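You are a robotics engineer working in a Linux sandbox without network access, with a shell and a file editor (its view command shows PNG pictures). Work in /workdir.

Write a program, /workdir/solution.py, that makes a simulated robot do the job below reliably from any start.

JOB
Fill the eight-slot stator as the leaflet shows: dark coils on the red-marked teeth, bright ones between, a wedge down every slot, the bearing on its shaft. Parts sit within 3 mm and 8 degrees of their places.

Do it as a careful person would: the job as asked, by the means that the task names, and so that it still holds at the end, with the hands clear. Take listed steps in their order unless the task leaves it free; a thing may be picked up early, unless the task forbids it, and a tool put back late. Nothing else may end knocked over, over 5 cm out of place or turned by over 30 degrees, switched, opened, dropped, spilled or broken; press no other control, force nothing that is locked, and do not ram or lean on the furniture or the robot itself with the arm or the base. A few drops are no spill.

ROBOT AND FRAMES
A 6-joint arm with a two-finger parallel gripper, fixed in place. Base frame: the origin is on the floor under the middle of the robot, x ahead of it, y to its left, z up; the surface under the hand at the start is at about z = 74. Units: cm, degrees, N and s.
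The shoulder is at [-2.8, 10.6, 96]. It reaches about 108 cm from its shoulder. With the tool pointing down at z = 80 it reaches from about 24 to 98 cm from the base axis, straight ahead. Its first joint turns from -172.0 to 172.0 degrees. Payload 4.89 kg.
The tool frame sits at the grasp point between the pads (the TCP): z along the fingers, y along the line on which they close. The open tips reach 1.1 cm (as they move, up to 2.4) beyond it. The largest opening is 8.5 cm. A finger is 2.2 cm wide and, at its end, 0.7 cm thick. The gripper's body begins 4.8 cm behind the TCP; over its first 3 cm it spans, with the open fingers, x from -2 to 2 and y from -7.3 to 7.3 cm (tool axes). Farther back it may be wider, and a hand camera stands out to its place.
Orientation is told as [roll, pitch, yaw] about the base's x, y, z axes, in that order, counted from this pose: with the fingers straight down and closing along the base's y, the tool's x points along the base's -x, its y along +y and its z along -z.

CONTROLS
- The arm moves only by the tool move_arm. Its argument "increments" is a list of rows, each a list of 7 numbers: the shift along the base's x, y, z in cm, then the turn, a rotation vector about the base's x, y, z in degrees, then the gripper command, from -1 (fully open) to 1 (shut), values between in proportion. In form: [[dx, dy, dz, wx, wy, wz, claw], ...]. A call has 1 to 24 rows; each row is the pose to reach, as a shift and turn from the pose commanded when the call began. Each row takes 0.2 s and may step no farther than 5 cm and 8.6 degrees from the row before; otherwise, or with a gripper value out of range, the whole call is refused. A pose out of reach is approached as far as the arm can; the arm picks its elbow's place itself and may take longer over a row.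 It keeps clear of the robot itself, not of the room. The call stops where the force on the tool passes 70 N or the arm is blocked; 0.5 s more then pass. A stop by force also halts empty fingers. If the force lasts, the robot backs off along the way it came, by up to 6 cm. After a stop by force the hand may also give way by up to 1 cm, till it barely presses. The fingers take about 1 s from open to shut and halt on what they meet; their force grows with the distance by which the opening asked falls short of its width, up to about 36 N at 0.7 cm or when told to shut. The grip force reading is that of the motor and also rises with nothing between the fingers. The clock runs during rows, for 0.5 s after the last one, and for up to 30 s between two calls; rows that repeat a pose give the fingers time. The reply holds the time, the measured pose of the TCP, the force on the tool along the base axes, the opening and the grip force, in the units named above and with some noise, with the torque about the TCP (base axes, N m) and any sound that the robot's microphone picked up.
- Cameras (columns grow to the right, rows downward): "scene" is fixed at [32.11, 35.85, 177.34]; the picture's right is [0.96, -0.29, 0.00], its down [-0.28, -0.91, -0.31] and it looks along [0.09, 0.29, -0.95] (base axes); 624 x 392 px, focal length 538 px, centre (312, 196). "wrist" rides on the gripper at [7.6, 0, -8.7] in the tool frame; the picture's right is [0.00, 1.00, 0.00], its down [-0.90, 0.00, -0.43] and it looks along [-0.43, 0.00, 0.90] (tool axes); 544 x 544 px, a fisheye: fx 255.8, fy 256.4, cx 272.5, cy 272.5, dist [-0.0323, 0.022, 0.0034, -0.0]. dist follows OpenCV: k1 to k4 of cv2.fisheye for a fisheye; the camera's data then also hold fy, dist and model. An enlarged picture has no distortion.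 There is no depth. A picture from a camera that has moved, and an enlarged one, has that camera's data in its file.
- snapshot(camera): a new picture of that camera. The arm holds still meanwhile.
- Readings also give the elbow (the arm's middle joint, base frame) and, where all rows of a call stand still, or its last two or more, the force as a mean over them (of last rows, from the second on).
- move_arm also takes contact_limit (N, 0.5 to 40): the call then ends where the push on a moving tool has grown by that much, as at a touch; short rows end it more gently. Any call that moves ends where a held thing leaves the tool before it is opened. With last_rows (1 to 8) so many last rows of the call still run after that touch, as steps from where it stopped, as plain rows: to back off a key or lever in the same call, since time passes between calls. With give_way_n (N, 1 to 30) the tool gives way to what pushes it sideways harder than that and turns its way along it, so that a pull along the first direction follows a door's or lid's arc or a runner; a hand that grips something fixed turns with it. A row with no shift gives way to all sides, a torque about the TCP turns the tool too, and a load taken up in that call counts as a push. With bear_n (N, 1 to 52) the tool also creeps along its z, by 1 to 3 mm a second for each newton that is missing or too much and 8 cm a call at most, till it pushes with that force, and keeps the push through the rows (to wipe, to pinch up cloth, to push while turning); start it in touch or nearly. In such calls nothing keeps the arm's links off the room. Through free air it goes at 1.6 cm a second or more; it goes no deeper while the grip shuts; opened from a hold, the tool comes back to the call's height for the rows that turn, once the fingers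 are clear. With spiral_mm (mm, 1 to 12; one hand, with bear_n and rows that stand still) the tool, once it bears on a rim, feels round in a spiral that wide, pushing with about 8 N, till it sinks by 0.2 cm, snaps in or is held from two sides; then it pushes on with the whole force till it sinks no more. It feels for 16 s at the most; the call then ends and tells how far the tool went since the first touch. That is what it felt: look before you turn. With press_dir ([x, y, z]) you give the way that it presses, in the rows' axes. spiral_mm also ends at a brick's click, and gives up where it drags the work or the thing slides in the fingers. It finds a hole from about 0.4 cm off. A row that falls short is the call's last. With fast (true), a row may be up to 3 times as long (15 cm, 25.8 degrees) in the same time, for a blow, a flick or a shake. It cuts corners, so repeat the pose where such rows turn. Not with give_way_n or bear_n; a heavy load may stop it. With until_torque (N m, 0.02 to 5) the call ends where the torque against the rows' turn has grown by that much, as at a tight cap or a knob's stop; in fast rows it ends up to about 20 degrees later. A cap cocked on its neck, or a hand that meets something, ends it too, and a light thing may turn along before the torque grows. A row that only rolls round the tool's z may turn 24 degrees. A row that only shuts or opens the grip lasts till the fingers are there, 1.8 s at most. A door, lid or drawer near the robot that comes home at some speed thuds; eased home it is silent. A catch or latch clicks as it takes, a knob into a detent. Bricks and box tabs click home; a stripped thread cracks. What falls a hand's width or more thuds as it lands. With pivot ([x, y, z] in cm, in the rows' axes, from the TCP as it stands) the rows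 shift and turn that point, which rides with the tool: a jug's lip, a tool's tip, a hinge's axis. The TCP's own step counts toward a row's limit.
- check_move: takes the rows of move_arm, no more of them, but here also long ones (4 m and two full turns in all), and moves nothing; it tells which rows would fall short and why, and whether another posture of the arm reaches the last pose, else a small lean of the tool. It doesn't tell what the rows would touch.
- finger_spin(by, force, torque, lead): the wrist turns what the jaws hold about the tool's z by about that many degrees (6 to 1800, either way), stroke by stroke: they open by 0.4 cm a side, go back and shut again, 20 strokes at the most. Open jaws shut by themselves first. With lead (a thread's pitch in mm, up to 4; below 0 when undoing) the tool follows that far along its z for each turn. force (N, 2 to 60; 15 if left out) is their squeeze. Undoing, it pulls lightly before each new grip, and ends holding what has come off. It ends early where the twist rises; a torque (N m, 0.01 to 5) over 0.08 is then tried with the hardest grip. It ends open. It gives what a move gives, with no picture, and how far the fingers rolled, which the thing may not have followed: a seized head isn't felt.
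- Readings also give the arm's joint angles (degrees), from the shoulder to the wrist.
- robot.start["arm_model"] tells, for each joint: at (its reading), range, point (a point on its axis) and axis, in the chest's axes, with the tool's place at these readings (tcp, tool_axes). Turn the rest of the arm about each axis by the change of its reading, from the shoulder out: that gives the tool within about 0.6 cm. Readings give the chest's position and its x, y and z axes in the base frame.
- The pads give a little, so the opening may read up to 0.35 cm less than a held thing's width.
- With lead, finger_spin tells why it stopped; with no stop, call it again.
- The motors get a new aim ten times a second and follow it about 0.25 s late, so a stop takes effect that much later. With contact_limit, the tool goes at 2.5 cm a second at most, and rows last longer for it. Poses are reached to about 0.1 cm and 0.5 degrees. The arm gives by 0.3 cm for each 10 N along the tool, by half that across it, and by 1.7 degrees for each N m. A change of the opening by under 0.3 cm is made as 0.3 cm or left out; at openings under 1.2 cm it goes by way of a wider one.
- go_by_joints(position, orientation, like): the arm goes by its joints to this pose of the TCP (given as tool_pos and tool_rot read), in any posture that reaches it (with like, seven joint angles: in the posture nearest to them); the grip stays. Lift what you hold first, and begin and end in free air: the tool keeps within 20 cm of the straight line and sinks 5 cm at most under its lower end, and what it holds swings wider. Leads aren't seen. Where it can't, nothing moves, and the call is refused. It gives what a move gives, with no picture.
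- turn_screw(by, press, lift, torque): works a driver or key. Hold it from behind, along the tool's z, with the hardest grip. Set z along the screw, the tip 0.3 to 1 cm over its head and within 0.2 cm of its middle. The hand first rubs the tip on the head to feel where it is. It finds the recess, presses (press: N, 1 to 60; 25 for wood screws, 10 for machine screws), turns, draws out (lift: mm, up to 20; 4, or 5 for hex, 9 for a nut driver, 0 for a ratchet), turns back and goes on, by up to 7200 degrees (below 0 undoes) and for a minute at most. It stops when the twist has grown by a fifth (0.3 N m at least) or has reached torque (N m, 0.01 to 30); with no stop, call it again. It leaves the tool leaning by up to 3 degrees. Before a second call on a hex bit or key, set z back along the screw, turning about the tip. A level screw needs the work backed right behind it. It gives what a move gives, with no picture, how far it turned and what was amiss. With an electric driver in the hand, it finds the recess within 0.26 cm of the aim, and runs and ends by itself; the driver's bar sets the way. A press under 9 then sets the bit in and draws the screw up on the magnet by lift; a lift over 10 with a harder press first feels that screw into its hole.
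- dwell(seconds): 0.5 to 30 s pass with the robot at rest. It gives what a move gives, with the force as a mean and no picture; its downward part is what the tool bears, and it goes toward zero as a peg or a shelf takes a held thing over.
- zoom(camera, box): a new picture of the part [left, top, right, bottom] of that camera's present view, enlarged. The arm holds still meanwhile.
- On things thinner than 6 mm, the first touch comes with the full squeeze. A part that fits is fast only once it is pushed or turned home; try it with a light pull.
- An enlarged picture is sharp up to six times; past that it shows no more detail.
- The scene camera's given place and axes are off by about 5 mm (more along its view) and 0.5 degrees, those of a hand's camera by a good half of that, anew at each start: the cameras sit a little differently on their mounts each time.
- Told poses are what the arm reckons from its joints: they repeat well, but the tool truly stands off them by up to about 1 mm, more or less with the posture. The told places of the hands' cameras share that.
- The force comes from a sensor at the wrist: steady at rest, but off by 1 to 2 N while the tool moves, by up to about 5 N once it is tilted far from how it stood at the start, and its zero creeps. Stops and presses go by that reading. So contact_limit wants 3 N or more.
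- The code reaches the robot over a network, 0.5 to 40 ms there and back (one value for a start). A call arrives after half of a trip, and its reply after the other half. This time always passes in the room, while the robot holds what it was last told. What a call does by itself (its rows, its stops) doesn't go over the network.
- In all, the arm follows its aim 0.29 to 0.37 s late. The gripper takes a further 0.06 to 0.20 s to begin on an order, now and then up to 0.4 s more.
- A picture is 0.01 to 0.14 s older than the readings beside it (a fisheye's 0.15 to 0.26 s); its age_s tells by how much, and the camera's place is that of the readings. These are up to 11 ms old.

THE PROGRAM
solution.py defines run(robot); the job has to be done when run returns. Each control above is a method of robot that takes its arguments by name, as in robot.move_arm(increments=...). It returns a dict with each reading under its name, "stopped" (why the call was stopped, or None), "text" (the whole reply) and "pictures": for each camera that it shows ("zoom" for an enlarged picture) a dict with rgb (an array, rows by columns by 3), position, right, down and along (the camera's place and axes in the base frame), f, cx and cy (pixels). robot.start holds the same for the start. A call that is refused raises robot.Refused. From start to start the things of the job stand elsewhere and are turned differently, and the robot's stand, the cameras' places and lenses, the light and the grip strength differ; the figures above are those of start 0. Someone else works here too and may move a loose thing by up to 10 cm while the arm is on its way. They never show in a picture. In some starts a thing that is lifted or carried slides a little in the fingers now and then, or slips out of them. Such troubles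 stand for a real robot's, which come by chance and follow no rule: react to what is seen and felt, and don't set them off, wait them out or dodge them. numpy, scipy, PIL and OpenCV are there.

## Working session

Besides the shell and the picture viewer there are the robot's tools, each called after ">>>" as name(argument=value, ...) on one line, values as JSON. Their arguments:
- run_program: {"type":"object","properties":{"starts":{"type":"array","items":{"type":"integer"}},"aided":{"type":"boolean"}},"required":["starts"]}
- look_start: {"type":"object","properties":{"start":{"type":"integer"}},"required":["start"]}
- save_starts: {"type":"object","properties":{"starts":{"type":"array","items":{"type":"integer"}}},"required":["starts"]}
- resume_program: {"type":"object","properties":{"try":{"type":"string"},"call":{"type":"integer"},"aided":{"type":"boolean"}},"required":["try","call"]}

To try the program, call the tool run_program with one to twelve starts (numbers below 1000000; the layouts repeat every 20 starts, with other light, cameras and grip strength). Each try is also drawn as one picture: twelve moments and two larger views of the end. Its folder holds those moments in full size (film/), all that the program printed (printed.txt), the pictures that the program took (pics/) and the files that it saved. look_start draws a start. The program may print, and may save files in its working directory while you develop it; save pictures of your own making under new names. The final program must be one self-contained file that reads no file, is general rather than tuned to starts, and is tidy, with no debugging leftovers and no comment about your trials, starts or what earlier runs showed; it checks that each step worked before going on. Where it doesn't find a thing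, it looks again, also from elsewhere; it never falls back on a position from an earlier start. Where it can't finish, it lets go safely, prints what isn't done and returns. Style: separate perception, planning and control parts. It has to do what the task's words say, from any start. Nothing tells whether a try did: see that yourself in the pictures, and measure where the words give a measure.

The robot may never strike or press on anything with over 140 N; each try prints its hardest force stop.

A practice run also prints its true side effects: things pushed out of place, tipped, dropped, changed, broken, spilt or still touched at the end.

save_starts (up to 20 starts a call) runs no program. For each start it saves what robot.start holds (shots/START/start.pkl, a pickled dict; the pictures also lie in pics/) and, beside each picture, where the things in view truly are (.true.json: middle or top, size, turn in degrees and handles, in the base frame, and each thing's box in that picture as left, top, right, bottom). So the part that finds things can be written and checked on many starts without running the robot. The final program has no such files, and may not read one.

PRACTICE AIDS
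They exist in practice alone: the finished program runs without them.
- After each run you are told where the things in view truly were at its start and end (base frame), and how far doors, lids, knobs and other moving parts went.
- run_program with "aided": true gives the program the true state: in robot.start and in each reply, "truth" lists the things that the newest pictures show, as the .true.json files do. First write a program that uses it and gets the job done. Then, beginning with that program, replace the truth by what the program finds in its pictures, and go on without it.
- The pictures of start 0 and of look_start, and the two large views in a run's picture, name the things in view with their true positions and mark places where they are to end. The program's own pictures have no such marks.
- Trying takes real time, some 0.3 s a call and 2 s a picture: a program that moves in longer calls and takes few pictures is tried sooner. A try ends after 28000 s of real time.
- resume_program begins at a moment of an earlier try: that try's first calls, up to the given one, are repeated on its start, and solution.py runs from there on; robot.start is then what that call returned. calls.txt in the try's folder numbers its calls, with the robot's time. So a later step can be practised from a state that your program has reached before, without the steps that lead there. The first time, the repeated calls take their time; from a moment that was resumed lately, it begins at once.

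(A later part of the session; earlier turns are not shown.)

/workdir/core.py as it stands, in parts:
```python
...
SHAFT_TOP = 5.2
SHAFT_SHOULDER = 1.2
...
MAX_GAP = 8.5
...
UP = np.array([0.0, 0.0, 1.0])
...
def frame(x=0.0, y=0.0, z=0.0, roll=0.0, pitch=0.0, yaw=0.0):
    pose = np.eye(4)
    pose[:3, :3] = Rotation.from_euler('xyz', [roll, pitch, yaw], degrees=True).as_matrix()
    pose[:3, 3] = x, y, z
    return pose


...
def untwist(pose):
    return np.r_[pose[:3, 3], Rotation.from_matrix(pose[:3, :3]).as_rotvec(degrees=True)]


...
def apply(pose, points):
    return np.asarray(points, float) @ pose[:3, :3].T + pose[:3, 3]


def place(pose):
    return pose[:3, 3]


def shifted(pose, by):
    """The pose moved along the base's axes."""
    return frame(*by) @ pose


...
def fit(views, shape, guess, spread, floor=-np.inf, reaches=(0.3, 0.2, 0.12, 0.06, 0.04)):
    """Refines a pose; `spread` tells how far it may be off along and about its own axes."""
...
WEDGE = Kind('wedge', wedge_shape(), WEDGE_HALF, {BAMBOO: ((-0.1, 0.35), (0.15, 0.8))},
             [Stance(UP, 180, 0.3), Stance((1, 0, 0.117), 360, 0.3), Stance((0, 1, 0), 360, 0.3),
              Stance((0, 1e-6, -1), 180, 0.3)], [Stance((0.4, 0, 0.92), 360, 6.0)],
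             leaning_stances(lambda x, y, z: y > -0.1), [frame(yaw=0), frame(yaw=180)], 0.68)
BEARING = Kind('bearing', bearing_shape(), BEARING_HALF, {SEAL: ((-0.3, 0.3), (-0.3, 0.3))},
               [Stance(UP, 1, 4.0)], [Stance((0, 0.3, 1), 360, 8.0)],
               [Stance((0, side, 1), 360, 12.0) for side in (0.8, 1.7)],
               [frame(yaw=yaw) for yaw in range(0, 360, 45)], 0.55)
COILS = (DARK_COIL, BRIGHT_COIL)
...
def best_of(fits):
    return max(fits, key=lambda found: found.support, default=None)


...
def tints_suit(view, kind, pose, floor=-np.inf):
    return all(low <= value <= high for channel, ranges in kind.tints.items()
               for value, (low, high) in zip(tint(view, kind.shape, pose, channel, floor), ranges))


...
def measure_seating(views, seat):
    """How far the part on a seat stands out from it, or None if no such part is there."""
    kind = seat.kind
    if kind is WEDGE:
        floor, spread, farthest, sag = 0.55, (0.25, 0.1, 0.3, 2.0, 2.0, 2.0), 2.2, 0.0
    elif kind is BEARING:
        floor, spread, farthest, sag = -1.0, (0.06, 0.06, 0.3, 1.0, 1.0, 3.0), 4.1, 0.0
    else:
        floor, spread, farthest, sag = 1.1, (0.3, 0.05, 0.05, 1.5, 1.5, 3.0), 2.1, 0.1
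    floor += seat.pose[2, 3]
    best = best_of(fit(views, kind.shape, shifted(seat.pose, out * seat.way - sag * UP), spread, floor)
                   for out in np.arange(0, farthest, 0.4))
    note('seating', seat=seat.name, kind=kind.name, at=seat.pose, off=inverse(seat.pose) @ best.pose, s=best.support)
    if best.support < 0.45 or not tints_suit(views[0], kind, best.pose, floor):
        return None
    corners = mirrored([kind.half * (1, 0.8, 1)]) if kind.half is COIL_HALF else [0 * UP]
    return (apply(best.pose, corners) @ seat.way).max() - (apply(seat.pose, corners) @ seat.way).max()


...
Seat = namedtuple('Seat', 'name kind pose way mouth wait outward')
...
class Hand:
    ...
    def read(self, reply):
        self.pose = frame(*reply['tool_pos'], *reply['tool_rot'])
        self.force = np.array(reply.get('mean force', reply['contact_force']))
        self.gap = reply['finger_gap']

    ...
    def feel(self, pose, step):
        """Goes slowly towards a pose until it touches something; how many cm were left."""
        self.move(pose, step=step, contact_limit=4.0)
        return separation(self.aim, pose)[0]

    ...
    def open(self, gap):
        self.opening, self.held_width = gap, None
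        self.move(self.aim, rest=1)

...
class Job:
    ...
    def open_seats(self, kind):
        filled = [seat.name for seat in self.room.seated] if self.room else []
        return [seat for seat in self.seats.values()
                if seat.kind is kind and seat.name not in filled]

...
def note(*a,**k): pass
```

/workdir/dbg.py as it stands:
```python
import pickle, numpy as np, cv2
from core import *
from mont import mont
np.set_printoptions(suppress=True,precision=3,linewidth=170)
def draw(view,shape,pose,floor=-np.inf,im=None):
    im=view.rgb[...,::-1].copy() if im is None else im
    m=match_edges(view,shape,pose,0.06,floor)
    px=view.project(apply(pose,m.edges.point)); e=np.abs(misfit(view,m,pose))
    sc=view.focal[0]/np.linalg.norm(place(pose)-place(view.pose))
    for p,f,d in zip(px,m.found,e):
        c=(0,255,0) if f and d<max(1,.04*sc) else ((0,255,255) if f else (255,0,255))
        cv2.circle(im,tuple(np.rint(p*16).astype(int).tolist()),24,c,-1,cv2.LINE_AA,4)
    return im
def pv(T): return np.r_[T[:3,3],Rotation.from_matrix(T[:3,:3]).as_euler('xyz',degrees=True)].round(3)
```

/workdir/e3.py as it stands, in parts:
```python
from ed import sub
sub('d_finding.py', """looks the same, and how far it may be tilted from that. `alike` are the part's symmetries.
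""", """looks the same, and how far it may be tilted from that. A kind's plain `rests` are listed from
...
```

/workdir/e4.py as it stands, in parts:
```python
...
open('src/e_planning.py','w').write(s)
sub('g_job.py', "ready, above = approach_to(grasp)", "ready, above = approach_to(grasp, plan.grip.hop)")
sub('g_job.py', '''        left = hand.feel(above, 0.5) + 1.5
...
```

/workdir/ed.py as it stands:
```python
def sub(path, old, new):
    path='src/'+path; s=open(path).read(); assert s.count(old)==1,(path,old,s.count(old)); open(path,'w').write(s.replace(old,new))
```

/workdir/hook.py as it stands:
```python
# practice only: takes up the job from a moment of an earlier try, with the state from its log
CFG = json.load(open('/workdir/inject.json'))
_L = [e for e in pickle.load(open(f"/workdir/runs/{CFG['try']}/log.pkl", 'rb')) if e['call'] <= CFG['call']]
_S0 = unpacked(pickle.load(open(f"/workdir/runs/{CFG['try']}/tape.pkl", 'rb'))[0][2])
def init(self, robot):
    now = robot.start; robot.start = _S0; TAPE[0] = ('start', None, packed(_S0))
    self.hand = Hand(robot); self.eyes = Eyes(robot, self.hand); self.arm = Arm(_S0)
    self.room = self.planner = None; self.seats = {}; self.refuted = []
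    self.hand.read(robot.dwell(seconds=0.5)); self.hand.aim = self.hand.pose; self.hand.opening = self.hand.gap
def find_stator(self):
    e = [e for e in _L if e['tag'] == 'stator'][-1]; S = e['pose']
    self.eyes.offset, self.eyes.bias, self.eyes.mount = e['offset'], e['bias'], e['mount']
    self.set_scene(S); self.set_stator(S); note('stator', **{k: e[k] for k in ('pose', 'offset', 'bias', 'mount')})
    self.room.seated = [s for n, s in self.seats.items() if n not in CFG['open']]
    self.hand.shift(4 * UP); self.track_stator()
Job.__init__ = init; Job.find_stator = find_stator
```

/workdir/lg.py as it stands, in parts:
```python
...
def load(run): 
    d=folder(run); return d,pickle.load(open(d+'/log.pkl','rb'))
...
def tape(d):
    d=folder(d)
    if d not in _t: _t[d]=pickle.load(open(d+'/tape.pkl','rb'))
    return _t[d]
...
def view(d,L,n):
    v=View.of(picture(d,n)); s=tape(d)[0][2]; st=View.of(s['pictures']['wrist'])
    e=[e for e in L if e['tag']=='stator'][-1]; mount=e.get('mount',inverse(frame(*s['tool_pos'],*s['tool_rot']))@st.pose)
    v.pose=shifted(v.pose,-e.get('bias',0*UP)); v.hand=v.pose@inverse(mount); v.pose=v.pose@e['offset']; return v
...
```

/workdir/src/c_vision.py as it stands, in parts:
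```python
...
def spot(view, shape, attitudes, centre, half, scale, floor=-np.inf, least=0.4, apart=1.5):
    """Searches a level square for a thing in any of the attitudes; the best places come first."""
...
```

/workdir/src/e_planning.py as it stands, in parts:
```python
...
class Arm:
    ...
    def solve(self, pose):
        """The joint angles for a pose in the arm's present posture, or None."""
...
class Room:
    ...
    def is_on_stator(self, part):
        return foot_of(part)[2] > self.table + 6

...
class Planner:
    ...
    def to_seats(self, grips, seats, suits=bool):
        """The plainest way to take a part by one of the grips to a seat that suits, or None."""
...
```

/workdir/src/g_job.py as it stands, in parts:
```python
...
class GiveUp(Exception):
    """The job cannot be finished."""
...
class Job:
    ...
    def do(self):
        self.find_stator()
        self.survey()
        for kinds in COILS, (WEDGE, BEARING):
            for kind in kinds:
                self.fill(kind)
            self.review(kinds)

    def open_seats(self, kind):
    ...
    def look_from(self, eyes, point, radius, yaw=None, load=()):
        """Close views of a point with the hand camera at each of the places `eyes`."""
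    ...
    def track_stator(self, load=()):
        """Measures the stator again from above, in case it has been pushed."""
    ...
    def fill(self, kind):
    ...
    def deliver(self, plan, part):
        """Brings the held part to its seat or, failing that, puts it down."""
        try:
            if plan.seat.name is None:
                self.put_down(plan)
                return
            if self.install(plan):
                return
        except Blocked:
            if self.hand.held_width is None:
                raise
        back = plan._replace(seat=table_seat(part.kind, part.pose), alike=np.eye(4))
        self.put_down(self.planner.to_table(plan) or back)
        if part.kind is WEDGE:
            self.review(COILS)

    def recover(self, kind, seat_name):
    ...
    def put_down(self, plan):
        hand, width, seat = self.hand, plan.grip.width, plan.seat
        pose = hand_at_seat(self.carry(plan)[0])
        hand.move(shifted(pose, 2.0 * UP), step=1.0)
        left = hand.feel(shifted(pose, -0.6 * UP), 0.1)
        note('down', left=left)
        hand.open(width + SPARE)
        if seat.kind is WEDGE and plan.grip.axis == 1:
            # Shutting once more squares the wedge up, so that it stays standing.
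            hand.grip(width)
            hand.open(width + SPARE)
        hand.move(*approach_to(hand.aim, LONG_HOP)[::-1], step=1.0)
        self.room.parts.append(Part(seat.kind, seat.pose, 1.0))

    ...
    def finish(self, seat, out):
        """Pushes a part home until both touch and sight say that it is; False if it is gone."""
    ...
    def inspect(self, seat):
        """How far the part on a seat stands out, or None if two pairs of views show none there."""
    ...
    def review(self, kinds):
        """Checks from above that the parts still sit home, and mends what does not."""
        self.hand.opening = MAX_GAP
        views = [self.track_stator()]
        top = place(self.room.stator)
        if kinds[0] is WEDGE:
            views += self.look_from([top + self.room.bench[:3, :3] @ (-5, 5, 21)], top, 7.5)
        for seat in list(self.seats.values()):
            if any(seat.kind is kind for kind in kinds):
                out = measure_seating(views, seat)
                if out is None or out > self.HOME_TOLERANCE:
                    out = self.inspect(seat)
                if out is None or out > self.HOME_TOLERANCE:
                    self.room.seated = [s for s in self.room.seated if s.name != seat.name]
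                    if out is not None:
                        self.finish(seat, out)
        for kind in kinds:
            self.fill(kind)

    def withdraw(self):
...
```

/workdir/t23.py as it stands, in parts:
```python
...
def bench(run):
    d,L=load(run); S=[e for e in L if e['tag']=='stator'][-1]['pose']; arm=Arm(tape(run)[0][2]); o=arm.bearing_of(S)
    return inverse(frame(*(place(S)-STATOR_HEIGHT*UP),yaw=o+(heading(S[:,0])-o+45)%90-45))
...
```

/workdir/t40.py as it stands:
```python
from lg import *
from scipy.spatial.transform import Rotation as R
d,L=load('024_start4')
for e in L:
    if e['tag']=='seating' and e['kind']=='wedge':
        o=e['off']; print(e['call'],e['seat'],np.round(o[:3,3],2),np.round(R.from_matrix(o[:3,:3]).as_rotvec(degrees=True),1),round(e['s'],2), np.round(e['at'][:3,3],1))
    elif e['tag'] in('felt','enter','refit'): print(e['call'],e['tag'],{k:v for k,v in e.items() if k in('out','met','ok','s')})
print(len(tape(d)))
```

```bash
cd /workdir; cat src/f_control.py; cat src/z_dev.py; cat build.sh
```

```text
# ======================================================================================
# Control
# ======================================================================================

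class Slipped(Exception):
    """The part has left the fingers."""


class Hand:
    """Moves the gripper to absolute poses and keeps its latest readings."""

    FAST, SLOW = 4.5, 0.7       # cm a row
    TURN = 8.0                  # degrees a row
    ROWS = 21
    SIDE_STIFFNESS = 70.0       # N a cm

    def __init__(self, robot):
        self.robot = robot
        self.read(robot.start)
        self.aim = self.pose
        self.opening = self.gap
        self.held_width = None

    def read(self, reply):
        self.pose = frame(*reply['tool_pos'], *reply['tool_rot'])
        self.force = np.array(reply.get('mean force', reply['contact_force']))
        self.gap = reply['finger_gap']

    def row(self, pose):
        shift, turn = place(pose) - place(self.aim), untwist(pose @ inverse(self.aim))[3:]
        claw = np.clip(1 - 2 * self.opening / MAX_GAP, -1, 1)
        return [float(value) for value in (*shift, *turn, claw)]

    def move(self, *poses, step=FAST, rest=0, **limits):
        """Goes through the poses; False if something stopped it."""
        path = [self.aim]
        for pose in poses:
            path += between(path[-1], pose, step, self.TURN)
        for first in range(1, len(path), self.ROWS):
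            batch = path[first:first + self.ROWS]
            if first + self.ROWS >= len(path):
                batch += batch[-1:] * rest
            reply = self.robot.move_arm(increments=[self.row(pose) for pose in batch], **limits)
            self.read(reply)
            stopped = reply['stopped'] or ('short' if 'out of reach' in reply['text'] else '')
            self.aim = self.aim_after(stopped, batch[-1])
            if self.held_width and ('left the tool' in stopped or not self.spans(self.held_width)):
                self.held_width = None
                raise Slipped
            if stopped:
                return False
        return True

    def reach(self, *poses, step=FAST):
        """Comes to rest in free air; later moves make up for what it then stands off the aim."""
        arrived = self.move(*poses, step=step, rest=2)
        self.aim = self.pose
        return arrived

    def aim_after(self, stopped, end):
        """The pose that the robot takes as commanded after a call."""
        if not stopped:
            return end
        if "row's line" not in stopped:
            return self.pose
        line = place(end) - place(self.aim)
        return blend(self.aim, end, (place(self.pose) - place(self.aim)) @ line / (line @ line))

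    def shift(self, by, **options):
        return self.move(shifted(self.aim, by), **options)

    def feel(self, pose, step):
        """Goes slowly towards a pose until it touches something; how many cm were left."""
        self.move(pose, step=step, contact_limit=4.0)
        return separation(self.aim, pose)[0]

    def press(self, pose, limit, step=0.22):
        """Steps towards a pose, yielding sideways; True if it met a push of `limit` newtons."""
        way = unit(place(pose) - place(self.aim))
        unloaded, aside = self.force, np.zeros(3)
        for stop in between(self.aim, pose, step, self.TURN):
            self.move(shifted(stop, aside))
            push = self.force - unloaded
            against = -push @ way
            side = push + against * way
            if against > limit or np.linalg.norm(side) > 12.0:
                note('press', against=against, aside=np.linalg.norm(aside), left=(place(pose) - place(self.pose)) @ way)
                return True
            if np.linalg.norm(side) > 2.0:
                aside += unit(side) * min(0.1, np.linalg.norm(side) / self.SIDE_STIFFNESS)
        note('press', against=against, aside=np.linalg.norm(aside), left=(place(pose) - place(self.pose)) @ way)
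        return False

    def spans(self, width):
        return max(0.12, width - 0.55) < self.gap < width + 0.35

    def open(self, gap):
        self.opening, self.held_width = gap, None
        self.move(self.aim, rest=1)

    def grip(self, width):
        """Shuts the fingers; True if they hold something of that width."""
        self.opening = 0.0
        self.move(self.aim, rest=2)
        self.held_width = width if self.spans(width) else None
        return self.held_width is not None


# ---------------- development footer ----------------
import pickle, time, traceback, json, glob, os
LOG = []; TAPE = []
STATE = {'calls': 0, 'reply': None, 'truth': None, 'pics': [], 'n': 0}
def pv(T): return np.r_[T[:3,3],Rotation.from_matrix(T[:3,:3]).as_euler('xyz',degrees=True)].round(2).tolist()
def plain(v):
    if isinstance(v,(tuple,list)): return [plain(x) for x in v]
    return v
def note(tag, **kw):
    kw = {k: plain(v) for k, v in kw.items()}
    r = STATE['reply'] or {}
    LOG.append(dict(tag=tag, call=STATE['calls'], pics=STATE['pics'], truth=STATE['truth'], reply={k:v for k,v in r.items() if k not in ('pictures','truth','text')}, **kw))
    STATE['pics'] = []
def packed(r):
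    r = dict(r)
    if r.get('pictures'): r['pictures'] = {k: {**p, 'rgb': cv2.imencode('.png', np.ascontiguousarray(p['rgb']))[1]} for k, p in r['pictures'].items()}
    return r
def unpacked(r):
    r = dict(r)
    if r.get('pictures'): r['pictures'] = {k: {**p, 'rgb': cv2.imdecode(p['rgb'], 1)} for k, p in r['pictures'].items()}
    return r
class Spy:
    def __init__(s, robot, tape=None, upto=0):
        s._r = robot; s.tape = tape; s.upto = upto; s.Refused = robot.Refused; s.warned = False
        s.start = unpacked(tape[0][2]) if tape else robot.start
        STATE['truth'] = s.start.get('truth'); TAPE.append(('start', None, packed(s.start)))
    def __getattr__(s, name):
        def g(**kw):
            k = STATE['calls'] + 1
            if k <= s.upto:
                n, a, r = s.tape[k]; r = unpacked(r)
                same = n == name and a.keys() == kw.keys() and all(np.shape(a[x]) == np.shape(kw[x]) and (a[x] == kw[x] if isinstance(a[x], str) else np.allclose(a[x], kw[x], atol=0.05)) for x in a)
                if not same and not s.warned: s.warned = True; print('tape differs at call', k, name, n)
            else:
                r = getattr(s._r, name)(**kw)
            STATE['calls'] = k; TAPE.append((name, kw, packed(r)))
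            if r.get('truth') is not None: STATE['truth'] = r['truth']
            if r.get('pictures'): STATE['pics'].append(k)
            if 'tool_pos' in r:
                STATE['reply'] = r
                if r['stopped'] or r.get('sound') or 'leant' in r['text']: note('event', stopped=r['stopped'], text=r['text'])
            return r
        return g
_run = run
def run(robot):
    t = time.time(); tape, upto = None, 0
    if os.path.exists('/workdir/resume.json') and robot.start['time_s'] > 0:
        c = json.load(open('/workdir/resume.json')); tape, upto = pickle.load(open(f"/workdir/runs/{c['try']}/tape.pkl", 'rb')), c['call']
    if os.path.exists('/workdir/hook.py'): exec(open('/workdir/hook.py').read(), globals())
    try: _run(Spy(robot, tape, upto))
    except Exception: print(traceback.format_exc()[-900:])
    note('end')
    pickle.dump(LOG, open('log.pkl', 'wb')); pickle.dump(TAPE, open('tape.pkl', 'wb'))
    print('real', round(time.time() - t), [(e['call'], e['tag']) for e in LOG if e['tag'] in ('gone','lost','astray') or 'leant' in e.get('text','') or e.get('slid')][:10])
cd /workdir; (cat src/[a-g]_*.py; echo; echo 'def note(*a,**k): pass') > core.py; cat src/[a-z]_*.py > solution.py
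```

```bash
cd /workdir; cp -r src bak/src_v6; python - <<'E'
from ed import sub
sub('d_finding.py','''    best = best_of(fit(views, kind.shape, shifted(seat.pose, out * seat.way - sag * UP), spread, floor)
                   for out in np.arange(0, farthest, 0.4))
''','''    guesses = [shifted(seat.pose, out * seat.way - sag * UP) for out in np.arange(0, farthest, 0.4)]
    fits = [fit(views, kind.shape, guess, spread, floor) for guess in guesses]
    if kind is WEDGE and best_of(fits).support < 0.8:
        fits += [fit(views, kind.shape, guess @ frame(slide, pitch=pitch),
                     (0.4, 0.15, 0.3, 3.0, 6.0, 3.0), floor)
                 for guess in guesses[2:] for pitch in (-18, 18) for slide in (-0.3, 0.3)]
    best = best_of(fits)
''')
sub('d_finding.py','''    if best.support < 0.45 or not tints_suit(views[0], kind, best.pose, floor):
        return None
''','''    if best.support < kind.sure - 0.1 or not tints_suit(views[0], kind, best.pose, floor):
        return None
''')
E
sh build.sh; cat > t42.py <<'E'
from lg import *
import core,time
def cap(tag,**kw):
    if tag=='seating': print('   ',kw['seat'],untwist(kw['off']).round(2),round(kw['s'],2))
core.note=cap
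def test(run,calls,name):
    d,L=load(run)
    e=[e for e in L if e['tag']=='seating' and e['call']==calls[-1] and e['seat']==name][0]
    seat=Seat(name,WEDGE,e['at'],UP,3.0,0,0)
    t=time.time(); print(run,calls,name,'was',round(e['s'],2),'->',measure_seating([view(d,L,c) for c in calls],seat),round(time.time()-t,1))
test('024_start4',[260,262],'slot 7') if 0 else None
d,L=load('024_start4')
at=[e for e in L if e['tag']=='seating' and e['seat']=='slot 7'][0]['at']
for calls in ([260,262],[268,270],[272,274]):
    t=time.time(); print(calls,measure_seating([view(d,L,c) for c in calls],Seat('slot 7',WEDGE,at,UP,3.0,0,0)),round(time.time()-t,1))
for run,c,n in [('023_start14',609,'slot 4'),('023_start14',745,'slot 6'),('021_start16',686,'slot 1'),('022_start16',669,'slot 8'),('022_start9',771,'slot 7'),('022_start9',775,'slot 7'),('022_start1',1074,'slot 4'),('021_start1',1036,'slot 4'),('022_start3',1630,'slot 8'),('023_start14',792,'slot 5')]:
    d,L=load(run); pics=[n_ for n_,(nm,a,r) in enumerate(tape(d)) if n_<=c and r.get('pictures')][-2:]
    test(run,pics,n) if pics[-1]==c else print('skip',run,c,pics)
E
python t42.py
```

```text
    slot 7 [ 0.16  0.03  1.13 -3.51 18.13  0.04] 0.91
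[260, 262] 1.1277638234172969 1.6
    slot 7 [ 0.25  0.03  1.2  -4.27 17.25  0.16] 0.97
[268, 270] 1.1962925988660515 1.6
    slot 7 [ 0.24  0.01  1.2  -4.92 17.93  0.86] 0.94
[272, 274] 1.1961328927824724 1.5
    slot 4 [-0.15 -0.09 -0.16  0.07 -0.12  0.59] 0.7
023_start14 [607, 609] slot 4 was 0.7 -> -0.16194073488695437 1.5
    slot 6 [-0.15 -0.05 -0.25  1.1   0.08  0.3 ] 0.62
023_start14 [743, 745] slot 6 was 0.62 -> -0.25155926773932435 2.7
    slot 1 [-0.03  0.08 -0.22  0.44 -0.02  0.1 ] 0.69
021_start16 [684, 686] slot 1 was 0.69 -> -0.2243665364567704 2.3
    slot 8 [ 0.05  0.1  -0.22 -0.45 -0.26 -0.3 ] 0.69
022_start16 [667, 669] slot 8 was 0.69 -> -0.2198678233407776 2.2
    slot 7 [ 0.14 -0.13  1.18  4.47 23.71  0.73] 1.0
022_start9 [769, 771] slot 7 was 0.38 -> 1.1764513978905882 2.2
    slot 7 [ 0.13 -0.16  1.17  5.29 23.18  0.92] 0.98
022_start9 [773, 775] slot 7 was 0.36 -> 1.1739190720225992 1.5
    slot 4 [-0.1   0.18  0.13  0.72  1.4   0.11] 0.69
022_start1 [1072, 1074] slot 4 was 0.69 -> 0.13130540554118397 1.9
    slot 4 [ 0.14  0.06  1.81 -4.58 -0.51 -0.69] 0.32
021_start1 [1034, 1036] slot 4 was 0.32 -> None 1.7
    slot 8 [-0.11  0.    1.86 -1.9  -2.23 -1.34] 0.66
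022_start3 [1628, 1630] slot 8 was 0.66 -> 1.8622297492574944 2.3
    slot 5 [ 0.07  0.02  0.75 -8.61 -6.    0.69] 0.74
023_start14 [790, 792] slot 5 was 0.57 -> 0.7481739132823009 1.9
```

```bash
cd /workdir; python - <<'E'
from ed import sub
sub('d_finding.py','''    fits = [fit(views, kind.shape, guess, spread, floor) for guess in guesses]
    if kind is WEDGE and best_of(fits).support < 0.8:
        fits += [fit(views, kind.shape, guess @ frame(slide, pitch=pitch),
                     (0.4, 0.15, 0.3, 3.0, 6.0, 3.0), floor)
                 for guess in guesses[2:] for pitch in (-18, 18) for slide in (-0.3, 0.3)]
    best = best_of(fits)
''','''    best = best_of(fit(views, kind.shape, guess, spread, floor) for guess in guesses)
    if kind is WEDGE and best.support < 0.85:
        cocked = best_of(fit(views, kind.shape, guess @ frame(slide, pitch=pitch),
                             (0.4, 0.15, 0.3, 3.0, 6.0, 3.0), floor)
                         for guess in guesses[2:] for pitch in (-18, 18) for slide in (-0.3, 0.3))
        best = cocked if cocked.support > best.support + 0.1 else best
''')
E
sh build.sh; python t42.py | grep -v '^    '
```

```text
[260, 262] 1.1277638234172969 1.4
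[268, 270] 1.1962925988660515 1.1
[272, 274] 1.1961328927824724 1.4
023_start14 [607, 609] slot 4 was 0.7 -> -0.16194073488695437 2.7
023_start14 [743, 745] slot 6 was 0.62 -> -0.25155926773932435 2.2
021_start16 [684, 686] slot 1 was 0.69 -> -0.2243665364567704 2.3
022_start16 [667, 669] slot 8 was 0.69 -> -0.2198678233407776 1.6
022_start9 [769, 771] slot 7 was 0.38 -> 1.1764513978905882 1.9
022_start9 [773, 775] slot 7 was 0.36 -> 1.1739190720225992 1.4
022_start1 [1072, 1074] slot 4 was 0.69 -> 0.13130540554118397 1.6
021_start1 [1034, 1036] slot 4 was 0.32 -> None 1.8
022_start3 [1628, 1630] slot 8 was 0.66 -> 1.8622297492574944 1.4
023_start14 [790, 792] slot 5 was 0.57 -> 0.7481739132823009 1.5
```

>>> resume_program(try="023_start4", call=805, aided=true)

```text
start 4: the program ran to its end; ended at 2034 s after 358 calls; force stops 0; side effects: none; picture: runs/025_start4/film.png
truly, at the start (base frame, cm): dark running coil middle [13.1, 73.9, 77.4], turned 45.0 degrees; broad bamboo wedge middle [46.3, 40.7, 76.8], turned 45.0 degrees; bright starting coil middle [18.0, 78.8, 77.4], turned 45.0 degrees; broad bamboo wedge middle [49.9, 37.1, 76.8], turned 45.0 degrees; dark running coil middle [21.6, 75.3, 77.4], turned 45.0 degrees; broad bamboo wedge middle [53.4, 33.6, 76.8], turned 45.0 degrees; bright starting coil middle [16.6, 70.4, 77.4], turned 45.0 degrees; broad bamboo wedge middle [56.9, 30.1, 76.8], turned 45.0 degrees; dark running coil middle [20.2, 66.8, 77.4], turned 45.0 degrees; broad bamboo wedge middle [51.3, 45.6, 76.8], turned 45.0 degrees; bright starting coil middle [25.1, 71.8, 77.4], turned 45.0 degrees; broad bamboo wedge middle [54.8, 42.1, 76.8], turned 45.0 degrees; dark running coil middle [28.6, 68.2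, 77.4], turned 45.0 degrees; broad bamboo wedge middle [58.3, 38.5, 76.8], turned 45.0 degrees; bright starting coil middle [23.7, 63.3, 77.4], turned 45.0 degrees; broad bamboo wedge middle [61.9, 35.0, 76.8], turned 45.0 degrees
truly, at the end (base frame, cm): dark running coil middle [33.0, 56.0, 82.1], turned -44.0 degrees; broad bamboo wedge middle [38.1, 58.1, 82.8], turned 68.0 degrees; bright starting coil middle [36.0, 48.7, 82.1], turned 88.0 degrees; broad bamboo wedge middle [41.1, 55.1, 82.8], turned 21.0 degrees; dark running coil middle [39.1, 50.1, 82.1], turned -45.0 degrees; broad bamboo wedge middle [34.0, 58.1, 82.8], turned 113.0 degrees; bright starting coil middle [40.3, 53.1, 82.1], turned -1.0 degrees; broad bamboo wedge middle [41.1, 50.9, 82.8], turned 157.0 degrees; dark running coil middle [39.1, 56.1, 82.1], turned 45.0 degrees; broad bamboo wedge middle [31.0, 50.9, 82.8], turned 22.0 degrees; bright starting coil middle [31.7, 53.1, 82.1], turned -1.0 degrees; broad bamboo wedge middle [33.9, 48.0, 82.8], turned 68.0 degrees; dark running coil middle [33.0, 49.9, 82.1], turned 45.0 degrees; broad bamboo wedge middle [38.1, 48.0, 82.8], turned 112.0 degrees; bright starting coil middle [36.1, 57.4, 82.1], turned 90.0 degrees; broad bamboo wedge middle [31.0, 55.1, 82.8], turned 157.0 degrees
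The stator is filled.
real 1054 [(24, 'gone'), (97, 'held')]
```

```bash
cd /workdir; sed -i 's/024_start4/025_start4/' t40.py; python t40.py | tail -32; python - <<'E'
from lg import *
d,L=load('025_start4')
print([(e['call'],e['tag']) for e in L if e['call']>255 and e['tag'] not in('seating','press')])
E
```

```text
4 refit {'s': 0.872794686972251}
20 refit {'s': 0.8529739072653812}
128 enter {'out': np.float64(1.4383882963687142), 'ok': True}
144 felt {'out': np.float64(0.059856745582706594), 'met': True}
150 slot 6 [ 0.02 -0.07  0.03] [0.2 0.1 0. ] 0.99 [38.1 48.  82.7]
188 enter {'out': np.float64(-0.10721895322325281), 'ok': True}
196 refit {'s': 0.8231647618947981}
198 slot 1 [ 0.03 -0.03 -0.06] [-0.1 -0.1 -0.1] 1.0 [38.1 58.  82.7]
198 slot 8 [-0.05 -0.01 -0.11] [ 0.3  0.1 -1.1] 0.92 [41.1 55.1 82.7]
198 slot 2 [-0.01  0.01 -0.04] [-0.6 -0.7  0.2] 0.89 [34.  58.  82.7]
198 slot 7 [0.17 0.04 1.17] [-3.6 18.2  0. ] 0.9 [41.  50.9 82.7]
202 slot 7 [0.25 0.05 1.2 ] [-4.2 17.5  0.2] 0.98 [41.  50.9 82.7]
206 felt {'out': np.float64(1.799835785076425), 'met': False}
211 slot 7 [0.26 0.04 1.21] [-3.9 17.6  0.2] 0.99 [41.  50.9 82.7]
215 felt {'out': np.float64(1.7798357850764148), 'met': False}
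220 slot 7 [0.25 0.04 1.18] [-3.5 17.   0.2] 0.97 [41.  50.9 82.7]
220 slot 4 [ 0.1   0.01 -0.12] [ 0.7 -0.2 -0.4] 0.82 [31.  50.9 82.7]
220 slot 5 [ 0.13 -0.15 -0.29] [-0.6 -0.9  0.4] 0.71 [33.9 48.  82.7]
220 slot 3 [ 0.06  0.01 -0.06] [ 0.6 -0.3 -0.2] 0.89 [31.  55.1 82.7]
220 slot 6 [-0.04 -0.04 -0.01] [-1.4  1.  -0.5] 0.76 [38.1 48.  82.7]
334 enter {'out': np.float64(1.4283410255857518), 'ok': True}
351 felt {'out': np.float64(0.019838509330611487), 'met': True}
356 slot 7 [-0.05  0.01 -0.08] [-0.5  0.2 -0.8] 0.96 [41.1 50.9 82.7]
359
[(260, 'examine'), (260, 'plan'), (264, 'event'), (266, 'grip'), (270, 'holdfit'), (270, 'held'), (272, 'event'), (272, 'down'), (278, 'examine'), (278, 'plan'), (282, 'event'), (284, 'grip'), (288, 'holdfit'), (288, 'held'), (290, 'event'), (290, 'down'), (296, 'examine'), (296, 'plan'), (300, 'event'), (302, 'grip'), (306, 'holdfit'), (306, 'held'), (308, 'event'), (308, 'down'), (314, 'examine'), (314, 'plan'), (318, 'grip'), (322, 'holdfit'), (322, 'held'), (323, 'stays'), (334, 'enter'), (351, 'felt'), (358, 'end')]
```

View /workdir/runs/025_start4/film.png

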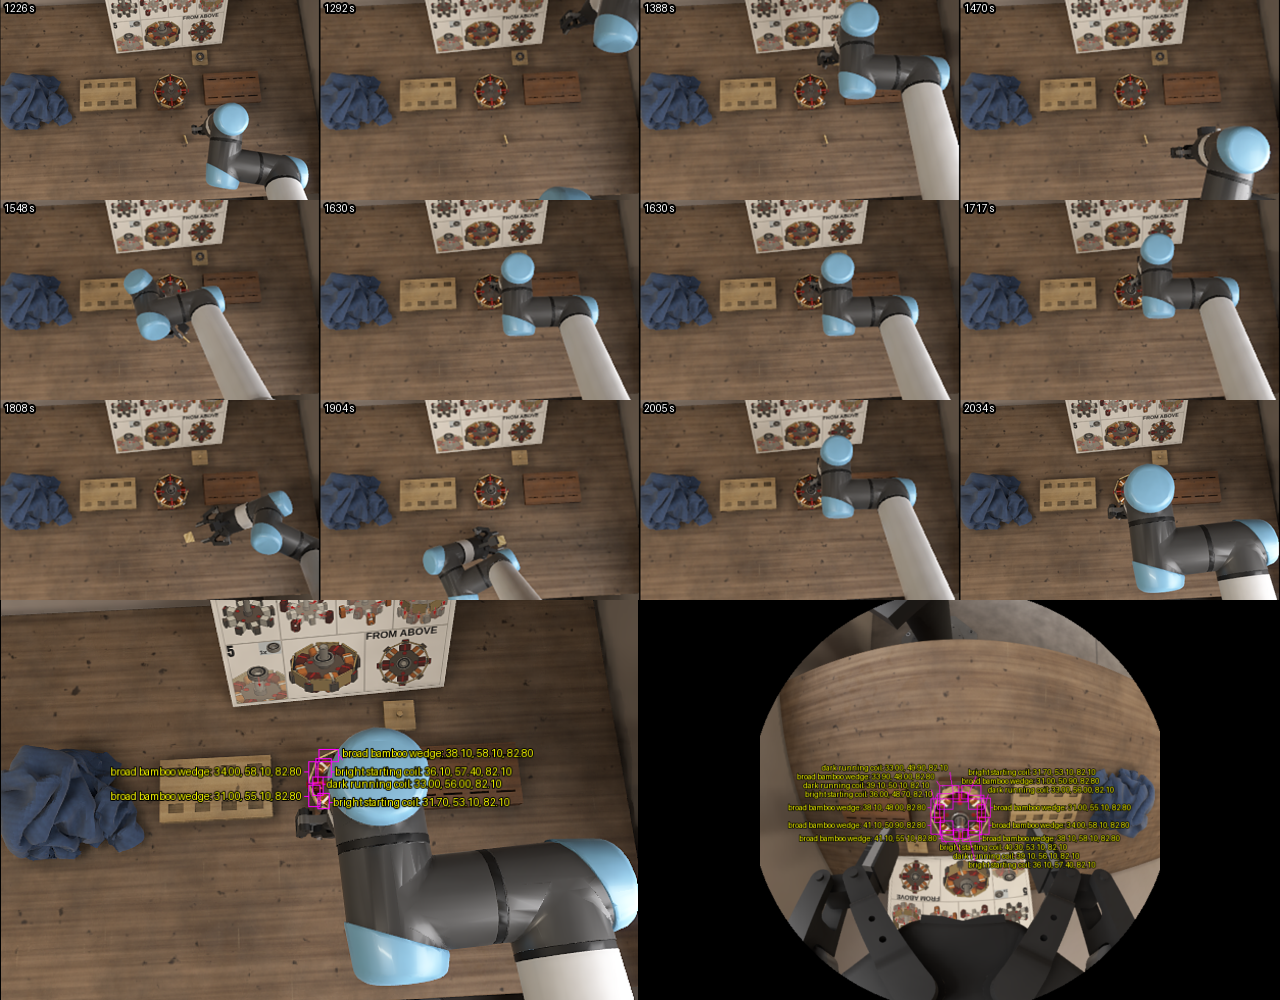

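```bash
cd /workdir; rm hook.py; python - <<'E'
from ed import sub
sub('g_job.py','''        for kinds in COILS, (WEDGE, BEARING):
            for kind in kinds:
                self.fill(kind)
            self.review(kinds)
''','''        for kinds in COILS, (WEDGE,), (WEDGE, BEARING):
            self.complete(kinds)

    def complete(self, kinds):
        """Fills the seats of these kinds, until a look at them all finds nothing to mend."""
        for _ in range(4):
            for kind in kinds:
                self.fill(kind)
            if self.review(kinds):
                return
        raise GiveUp('the parts do not stay in their places')
''')
sub('g_job.py','''        if part.kind is WEDGE:
            self.review(COILS)
''','''        if part.kind is WEDGE:
            self.complete(COILS)
''')
sub('g_job.py','''        """Checks from above that the parts still sit home, and mends what does not."""
        self.hand.opening = MAX_GAP
        views = [self.track_stator()]
        top = place(self.room.stator)
        if kinds[0] is WEDGE:
            views += self.look_from([top + self.room.bench[:3, :3] @ (-5, 5, 21)], top, 7.5)
        for seat in list(self.seats.values()):
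            if any(seat.kind is kind for kind in kinds):
                out = measure_seating(views, seat)
                if out is None or out > self.HOME_TOLERANCE:
                    out = self.inspect(seat)
                if out is None or out > self.HOME_TOLERANCE:
                    self.room.seated = [s for s in self.room.seated if s.name != seat.name]
                    if out is not None:
                        self.finish(seat, out)
        for kind in kinds:
            self.fill(kind)
''','''        """Whether the parts all still sit home; those that do not are pushed or given up."""
        def home(out):
            return out is not None and out <= self.HOME_TOLERANCE

        self.hand.opening = MAX_GAP
        views, sound = [self.track_stator()], True
        top = place(self.room.stator)
        if kinds[0] is WEDGE:
            views += self.look_from([top + self.room.bench[:3, :3] @ (-5, 5, 21)], top, 7.5)
        for seat in list(self.seats.values()):
            if all(seat.kind is not kind for kind in kinds) or home(measure_seating(views, seat)):
                continue
            out = self.inspect(seat)
            if not home(out):
                sound = False
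                self.room.seated = [s for s in self.room.seated if s.name != seat.name]
                if out is not None:
                    self.finish(seat, out)
        return sound
''')
E
cat > t43.py <<'E'
from lg import *
import glob
# review verdicts: inspect results (2 pics just before) that were > tolerance although truth says seated
for d in sorted(glob.glob('runs/02[0-5]_*')):
    d,L=load(d)
    out=[]
    for i,e in enumerate(L):
        if e['tag']=='seating' and e['s']>0.45:
            u=untwist(e['off'])
            if e['kind'] in('wedge','bearing'): o=u[2]
            else: o=u[0]+1.05*abs(np.radians(u[5]))+2.16*abs(np.radians(u[4]))
            alone=sum(1 for f in L if f['tag']=='seating' and f['call']==e['call'])==1 or (L[i-1]['tag']!='seating' or L[i-1]['call']!=e['call'])
            if o>0.15 and alone: out.append((e['call'],e['kind'][:6],e['seat'],round(o,2),round(e['s'],2)))
    print(d[5:],out)
E
python t43.py
```

```text
020_start0 []
020_start12 []
020_start13 []
020_start18 []
020_start5 [(504, 'wedge', 'slot 7', np.float64(1.72), np.float64(0.92))]
020_start7 []
021_start1 []
021_start13 [(685, 'wedge', 'slot 1', np.float64(1.83), np.float64(0.8)), (699, 'wedge', 'slot 1', np.float64(1.79), np.float64(0.75)), (716, 'wedge', 'slot 1', np.float64(1.79), np.float64(0.78)), (740, 'wedge', 'slot 1', np.float64(1.81), np.float64(0.81))]
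021_start16 [(168, 'dark c', 'tooth 1', np.float64(0.16), np.float64(0.54)), (549, 'bright', 'tooth 4', np.float64(0.21), np.float64(0.89))]
021_start3 []
021_start9 []
022_start1 []
022_start13 [(837, 'wedge', 'slot 2', np.float64(0.17), np.float64(0.93))]
022_start16 []
022_start3 [(1326, 'wedge', 'slot 8', np.float64(2.0), np.float64(0.8)), (1339, 'wedge', 'slot 8', np.float64(2.04), np.float64(0.8)), (1354, 'wedge', 'slot 8', np.float64(2.06), np.float64(0.84)), (1616, 'wedge', 'slot 8', np.float64(1.78), np.float64(0.85)), (1630, 'wedge', 'slot 8', np.float64(1.86), np.float64(0.66)), (1851, 'wedge', 'slot 8', np.float64(1.84), np.float64(0.68)), (1865, 'wedge', 'slot 8', np.float64(1.82), np.float64(0.85)), (2208, 'wedge', 'slot 8', np.float64(1.61), np.float64(0.78)), (2222, 'wedge', 'slot 8', np.float64(1.82), np.float64(0.84)), (2653, 'wedge', 'slot 8', np.float64(1.77), np.float64(0.86)), (2667, 'wedge', 'slot 8', np.float64(1.87), np.float64(0.86))]
022_start6 []
022_start9 [(758, 'wedge', 'slot 7', np.float64(1.82), np.float64(0.94))]
023_start10 []
023_start11 [(113, 'dark c', 'tooth 5', np.float64(0.16), np.float64(0.83))]
023_start14 [(248, 'bright', 'tooth 2', np.float64(0.23), np.float64(0.49))]
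023_start15 []
023_start17 [(162, 'dark c', 'tooth 3', np.float64(0.15), np.float64(0.74)), (338, 'bright', 'tooth 4', np.float64(0.17), np.float64(0.83))]
023_start2 []
023_start4 []
023_start8 []
024_start4 [(20, 'dark c', 'tooth 1', np.float64(0.19), 0.93)]
025_start4 [(20, 'dark c', 'tooth 1', np.float64(0.18), 0.95), (202, 'wedge', 'slot 7', np.float64(1.2), np.float64(0.98)), (211, 'wedge', 'slot 7', np.float64(1.21), np.float64(0.99)), (220, 'wedge', 'slot 7', np.float64(1.18), np.float64(0.97))]
```

```bash
cd /workdir; python - <<'E'
from ed import sub
sub('g_job.py','''            if self.review(kinds):
                return
''','''            self.review(kinds)
            if not any(self.open_seats(kind) for kind in kinds):
                return
''')
sub('g_job.py','''until a look at them all finds nothing to mend."""''','''until a look at them all finds none open."""''')
sub('g_job.py','''        """Whether the parts all still sit home; those that do not are pushed or given up."""''','''        """Checks that the parts still sit home; a seat that a push does not mend is open again."""''')
sub('g_job.py','''        views, sound = [self.track_stator()], True
''','''        views = [self.track_stator()]
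''')
sub('g_job.py','''                sound = False
''','')
sub('g_job.py','''        return sound
''','')
E
sh build.sh; awk 'length>100 && !/note\(/ {print FILENAME": "FNR": "$0}' src/[a-g]_*.py; grep -n "note(" src/[a-g]_*.py | cut -c1-110; python -m pyflakes core.py 2>&1 | head
```

```text
src/c_vision.py: 164:             scaled = scaled - np.linalg.solve(weighted @ slope + np.eye(6), weighted @ left + scaled)
src/d_finding.py: 171:                 hint = best_of(spot(views[0], shape, attitudes, place(hint.pose), 0.8, 16, floor, 0))
src/d_finding.py: 268:     return (apply(best.pose, corners) @ seat.way).max() - (apply(seat.pose, corners) @ seat.way).max()
src/e_planning.py: 234:     return seats + [Seat('the shaft', BEARING, home, UP, SHAFT_TOP - SHAFT_SHOULDER, 5.8 * UP, 0 * UP)]
src/e_planning.py: 340:         return [(size, 0, 0) for size in (0, 0.08, -0.08, 0.16, -0.16)] + [(0, 0.3, 0), (0, -0.3, 0)]
src/e_planning.py: 503:         square = kind is not WEDGE or abs(part.pose[2, 0]) < 0.1 and not self.room.is_on_stator(part)
src/d_finding.py:79:    note('refit', off=found and inverse(last) @ found.pose, s=found and found.support)
src/d_finding.py:243:    note('holdfit', kept=Fit(inverse(view.hand) @ kept.pose, kept.support), moved=Fit(inv
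src/d_finding.py:264:    note('seating', seat=seat.name, kind=kind.name, at=seat.pose, off=inverse(seat.pose) 
src/f_control.py:89:                note('press', against=against, aside=np.linalg.norm(aside), left=(place(po
src/f_control.py:93:        note('press', against=against, aside=np.linalg.norm(aside), left=(place(pose) - pl
src/g_job.py:62:            note('astray', distance=distance, angle=angle, goal=goal)
src/g_job.py:127:                    note('stator', pose=self.room.stator, offset=offset, bias=self.eyes.bias,
src/g_job.py:136:        note('stays', seen=found.support, old=support(view, STATOR, stator, tolerance=0.1), o
src/g_job.py:184:        note('survey', leaflet=leaflet, parts=[(p.kind.name, p.pose, p.support) for p in part
src/g_job.py:226:            note('search', hints=[(h.pose, h.support) for h in found])
src/g_job.py:258:        note('examine', kind=hint.kind.name, was=hint.pose, found=[(part.pose, part.support)]
src/g_job.py:297:        note('room', neighbour=neighbour and neighbour.pose)
src/g_job.py:305:        note('drag', drag=drag)
src/g_job.py:319:            note('gone')
src/g_job.py:328:        note('plan', part=part.pose, plan=plan and (plan.grip.pose, plan.grip.axis, plan.hold
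src/g_job.py:336:            note('lost')
src/g_job.py:390:        note('grip', ok=hand.held_width is not None, left=left)
src/g_job.py:414:        note('held', kind=kind.name, hold=plan.hold, found=hold, slid=slid)
src/g_job.py:424:        note('down', left=left)
src/g_job.py:454:            note('enter', out=out, ok=bool(out < enough or not stuck))
src/g_job.py:508:        note('felt', out=felt, met=bool(met))
python3.13: No module named pyflakes
```

```bash
cd /workdir; python - <<'E'
from ed import sub
sub('c_vision.py','''            scaled = scaled - np.linalg.solve(weighted @ slope + np.eye(6), weighted @ left + scaled)
''','''            stiffness = weighted @ slope + np.eye(6)
            scaled = scaled - np.linalg.solve(stiffness, weighted @ left + scaled)
''')
sub('d_finding.py','''                hint = best_of(spot(views[0], shape, attitudes, place(hint.pose), 0.8, 16, floor, 0))
''','''                closer = spot(views[0], shape, attitudes, place(hint.pose), 0.8, 16, floor, 0)
                hint = best_of(closer) or hint
''')
sub('d_finding.py','''    return (apply(best.pose, corners) @ seat.way).max() - (apply(seat.pose, corners) @ seat.way).max()
''','''    seen, home = ((apply(pose, corners) @ seat.way).max() for pose in (best.pose, seat.pose))
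    return seen - home
''')
sub('e_planning.py','''    return seats + [Seat('the shaft', BEARING, home, UP, SHAFT_TOP - SHAFT_SHOULDER, 5.8 * UP, 0 * UP)]
''','''    mouth = SHAFT_TOP - SHAFT_SHOULDER
    return seats + [Seat('the shaft', BEARING, home, UP, mouth, 5.8 * UP, 0 * UP)]
''')
sub('e_planning.py','''        return [(size, 0, 0) for size in (0, 0.08, -0.08, 0.16, -0.16)] + [(0, 0.3, 0), (0, -0.3, 0)]
    return [(0, 0, size) for size in (0, 0.12, -0.12, 0.25, -0.25)] + [(0, 0.12, 0), (0, -0.12, 0)]
''','''        return [(out, 0, 0) for out in (0, 0.08, -0.08, 0.16, -0.16)] + [(0, 0.3, 0), (0, -0.3, 0)]
    return [(0, 0, up) for up in (0, 0.12, -0.12, 0.25, -0.25)] + [(0, 0.12, 0), (0, -0.12, 0)]
''')
sub('e_planning.py','''        square = kind is not WEDGE or abs(part.pose[2, 0]) < 0.1 and not self.room.is_on_stator(part)
        plan = (square and self.to_seats(grips, seats)
''','''        askew = kind is WEDGE and (abs(part.pose[2, 0]) > 0.1 or self.room.is_on_stator(part))
        plan = (not askew and self.to_seats(grips, seats)
''')
sub('g_job.py','''        left = hand.feel(shifted(pose, -0.6 * UP), 0.1)
        note('down', left=left)
''','''        hand.feel(shifted(pose, -0.6 * UP), 0.1)
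        note('down')
''')
E
cat > final.sh <<'E'
cd /workdir; cat src/[a-g]_*.py | grep -v '^\s*note(' > final.py
E
cat > lint.py <<'E'
import ast,sys,collections
src=open('final.py').read(); t=ast.parse(src)
names=collections.Counter()
for n in ast.walk(t):
    if isinstance(n,ast.Name) and isinstance(n.ctx,ast.Load): names[n.id]+=1
    if isinstance(n,ast.Attribute) and isinstance(n.ctx,ast.Load): names[n.attr]+=1
for n in ast.walk(t):
    if isinstance(n,(ast.FunctionDef,ast.ClassDef)) and not names[n.name] and not n.name.startswith('__'): print('unused def',n.name)
    if isinstance(n,ast.FunctionDef):
        st={x.id for x in ast.walk(n) if isinstance(x,ast.Name) and isinstance(x.ctx,ast.Store)}|{a.arg for a in n.args.args}
        ld={x.id for x in ast.walk(n) if isinstance(x,ast.Name) and isinstance(x.ctx,ast.Load)}
        u=st-ld-{'_','self','cls'}
        if u: print('unused local',n.name,u)
    if isinstance(n,ast.Attribute) and isinstance(n.ctx,ast.Store) and not names[n.attr]: print('unused attr',n.attr)
for n in t.body:
    if isinstance(n,ast.Assign):
        for x in ast.walk(n):
            if isinstance(x,ast.Name) and isinstance(x.ctx,ast.Store) and not names[x.id]: print('unused const',x.id)
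for i,l in enumerate(src.split('\n')):
    if len(l)>100: print('long',i+1)
print(len(src.split('\n')),'lines', 'note' in names)
E
sh build.sh; sh final.sh; python lint.py
```

```text
unused def run
2075 lines False
```

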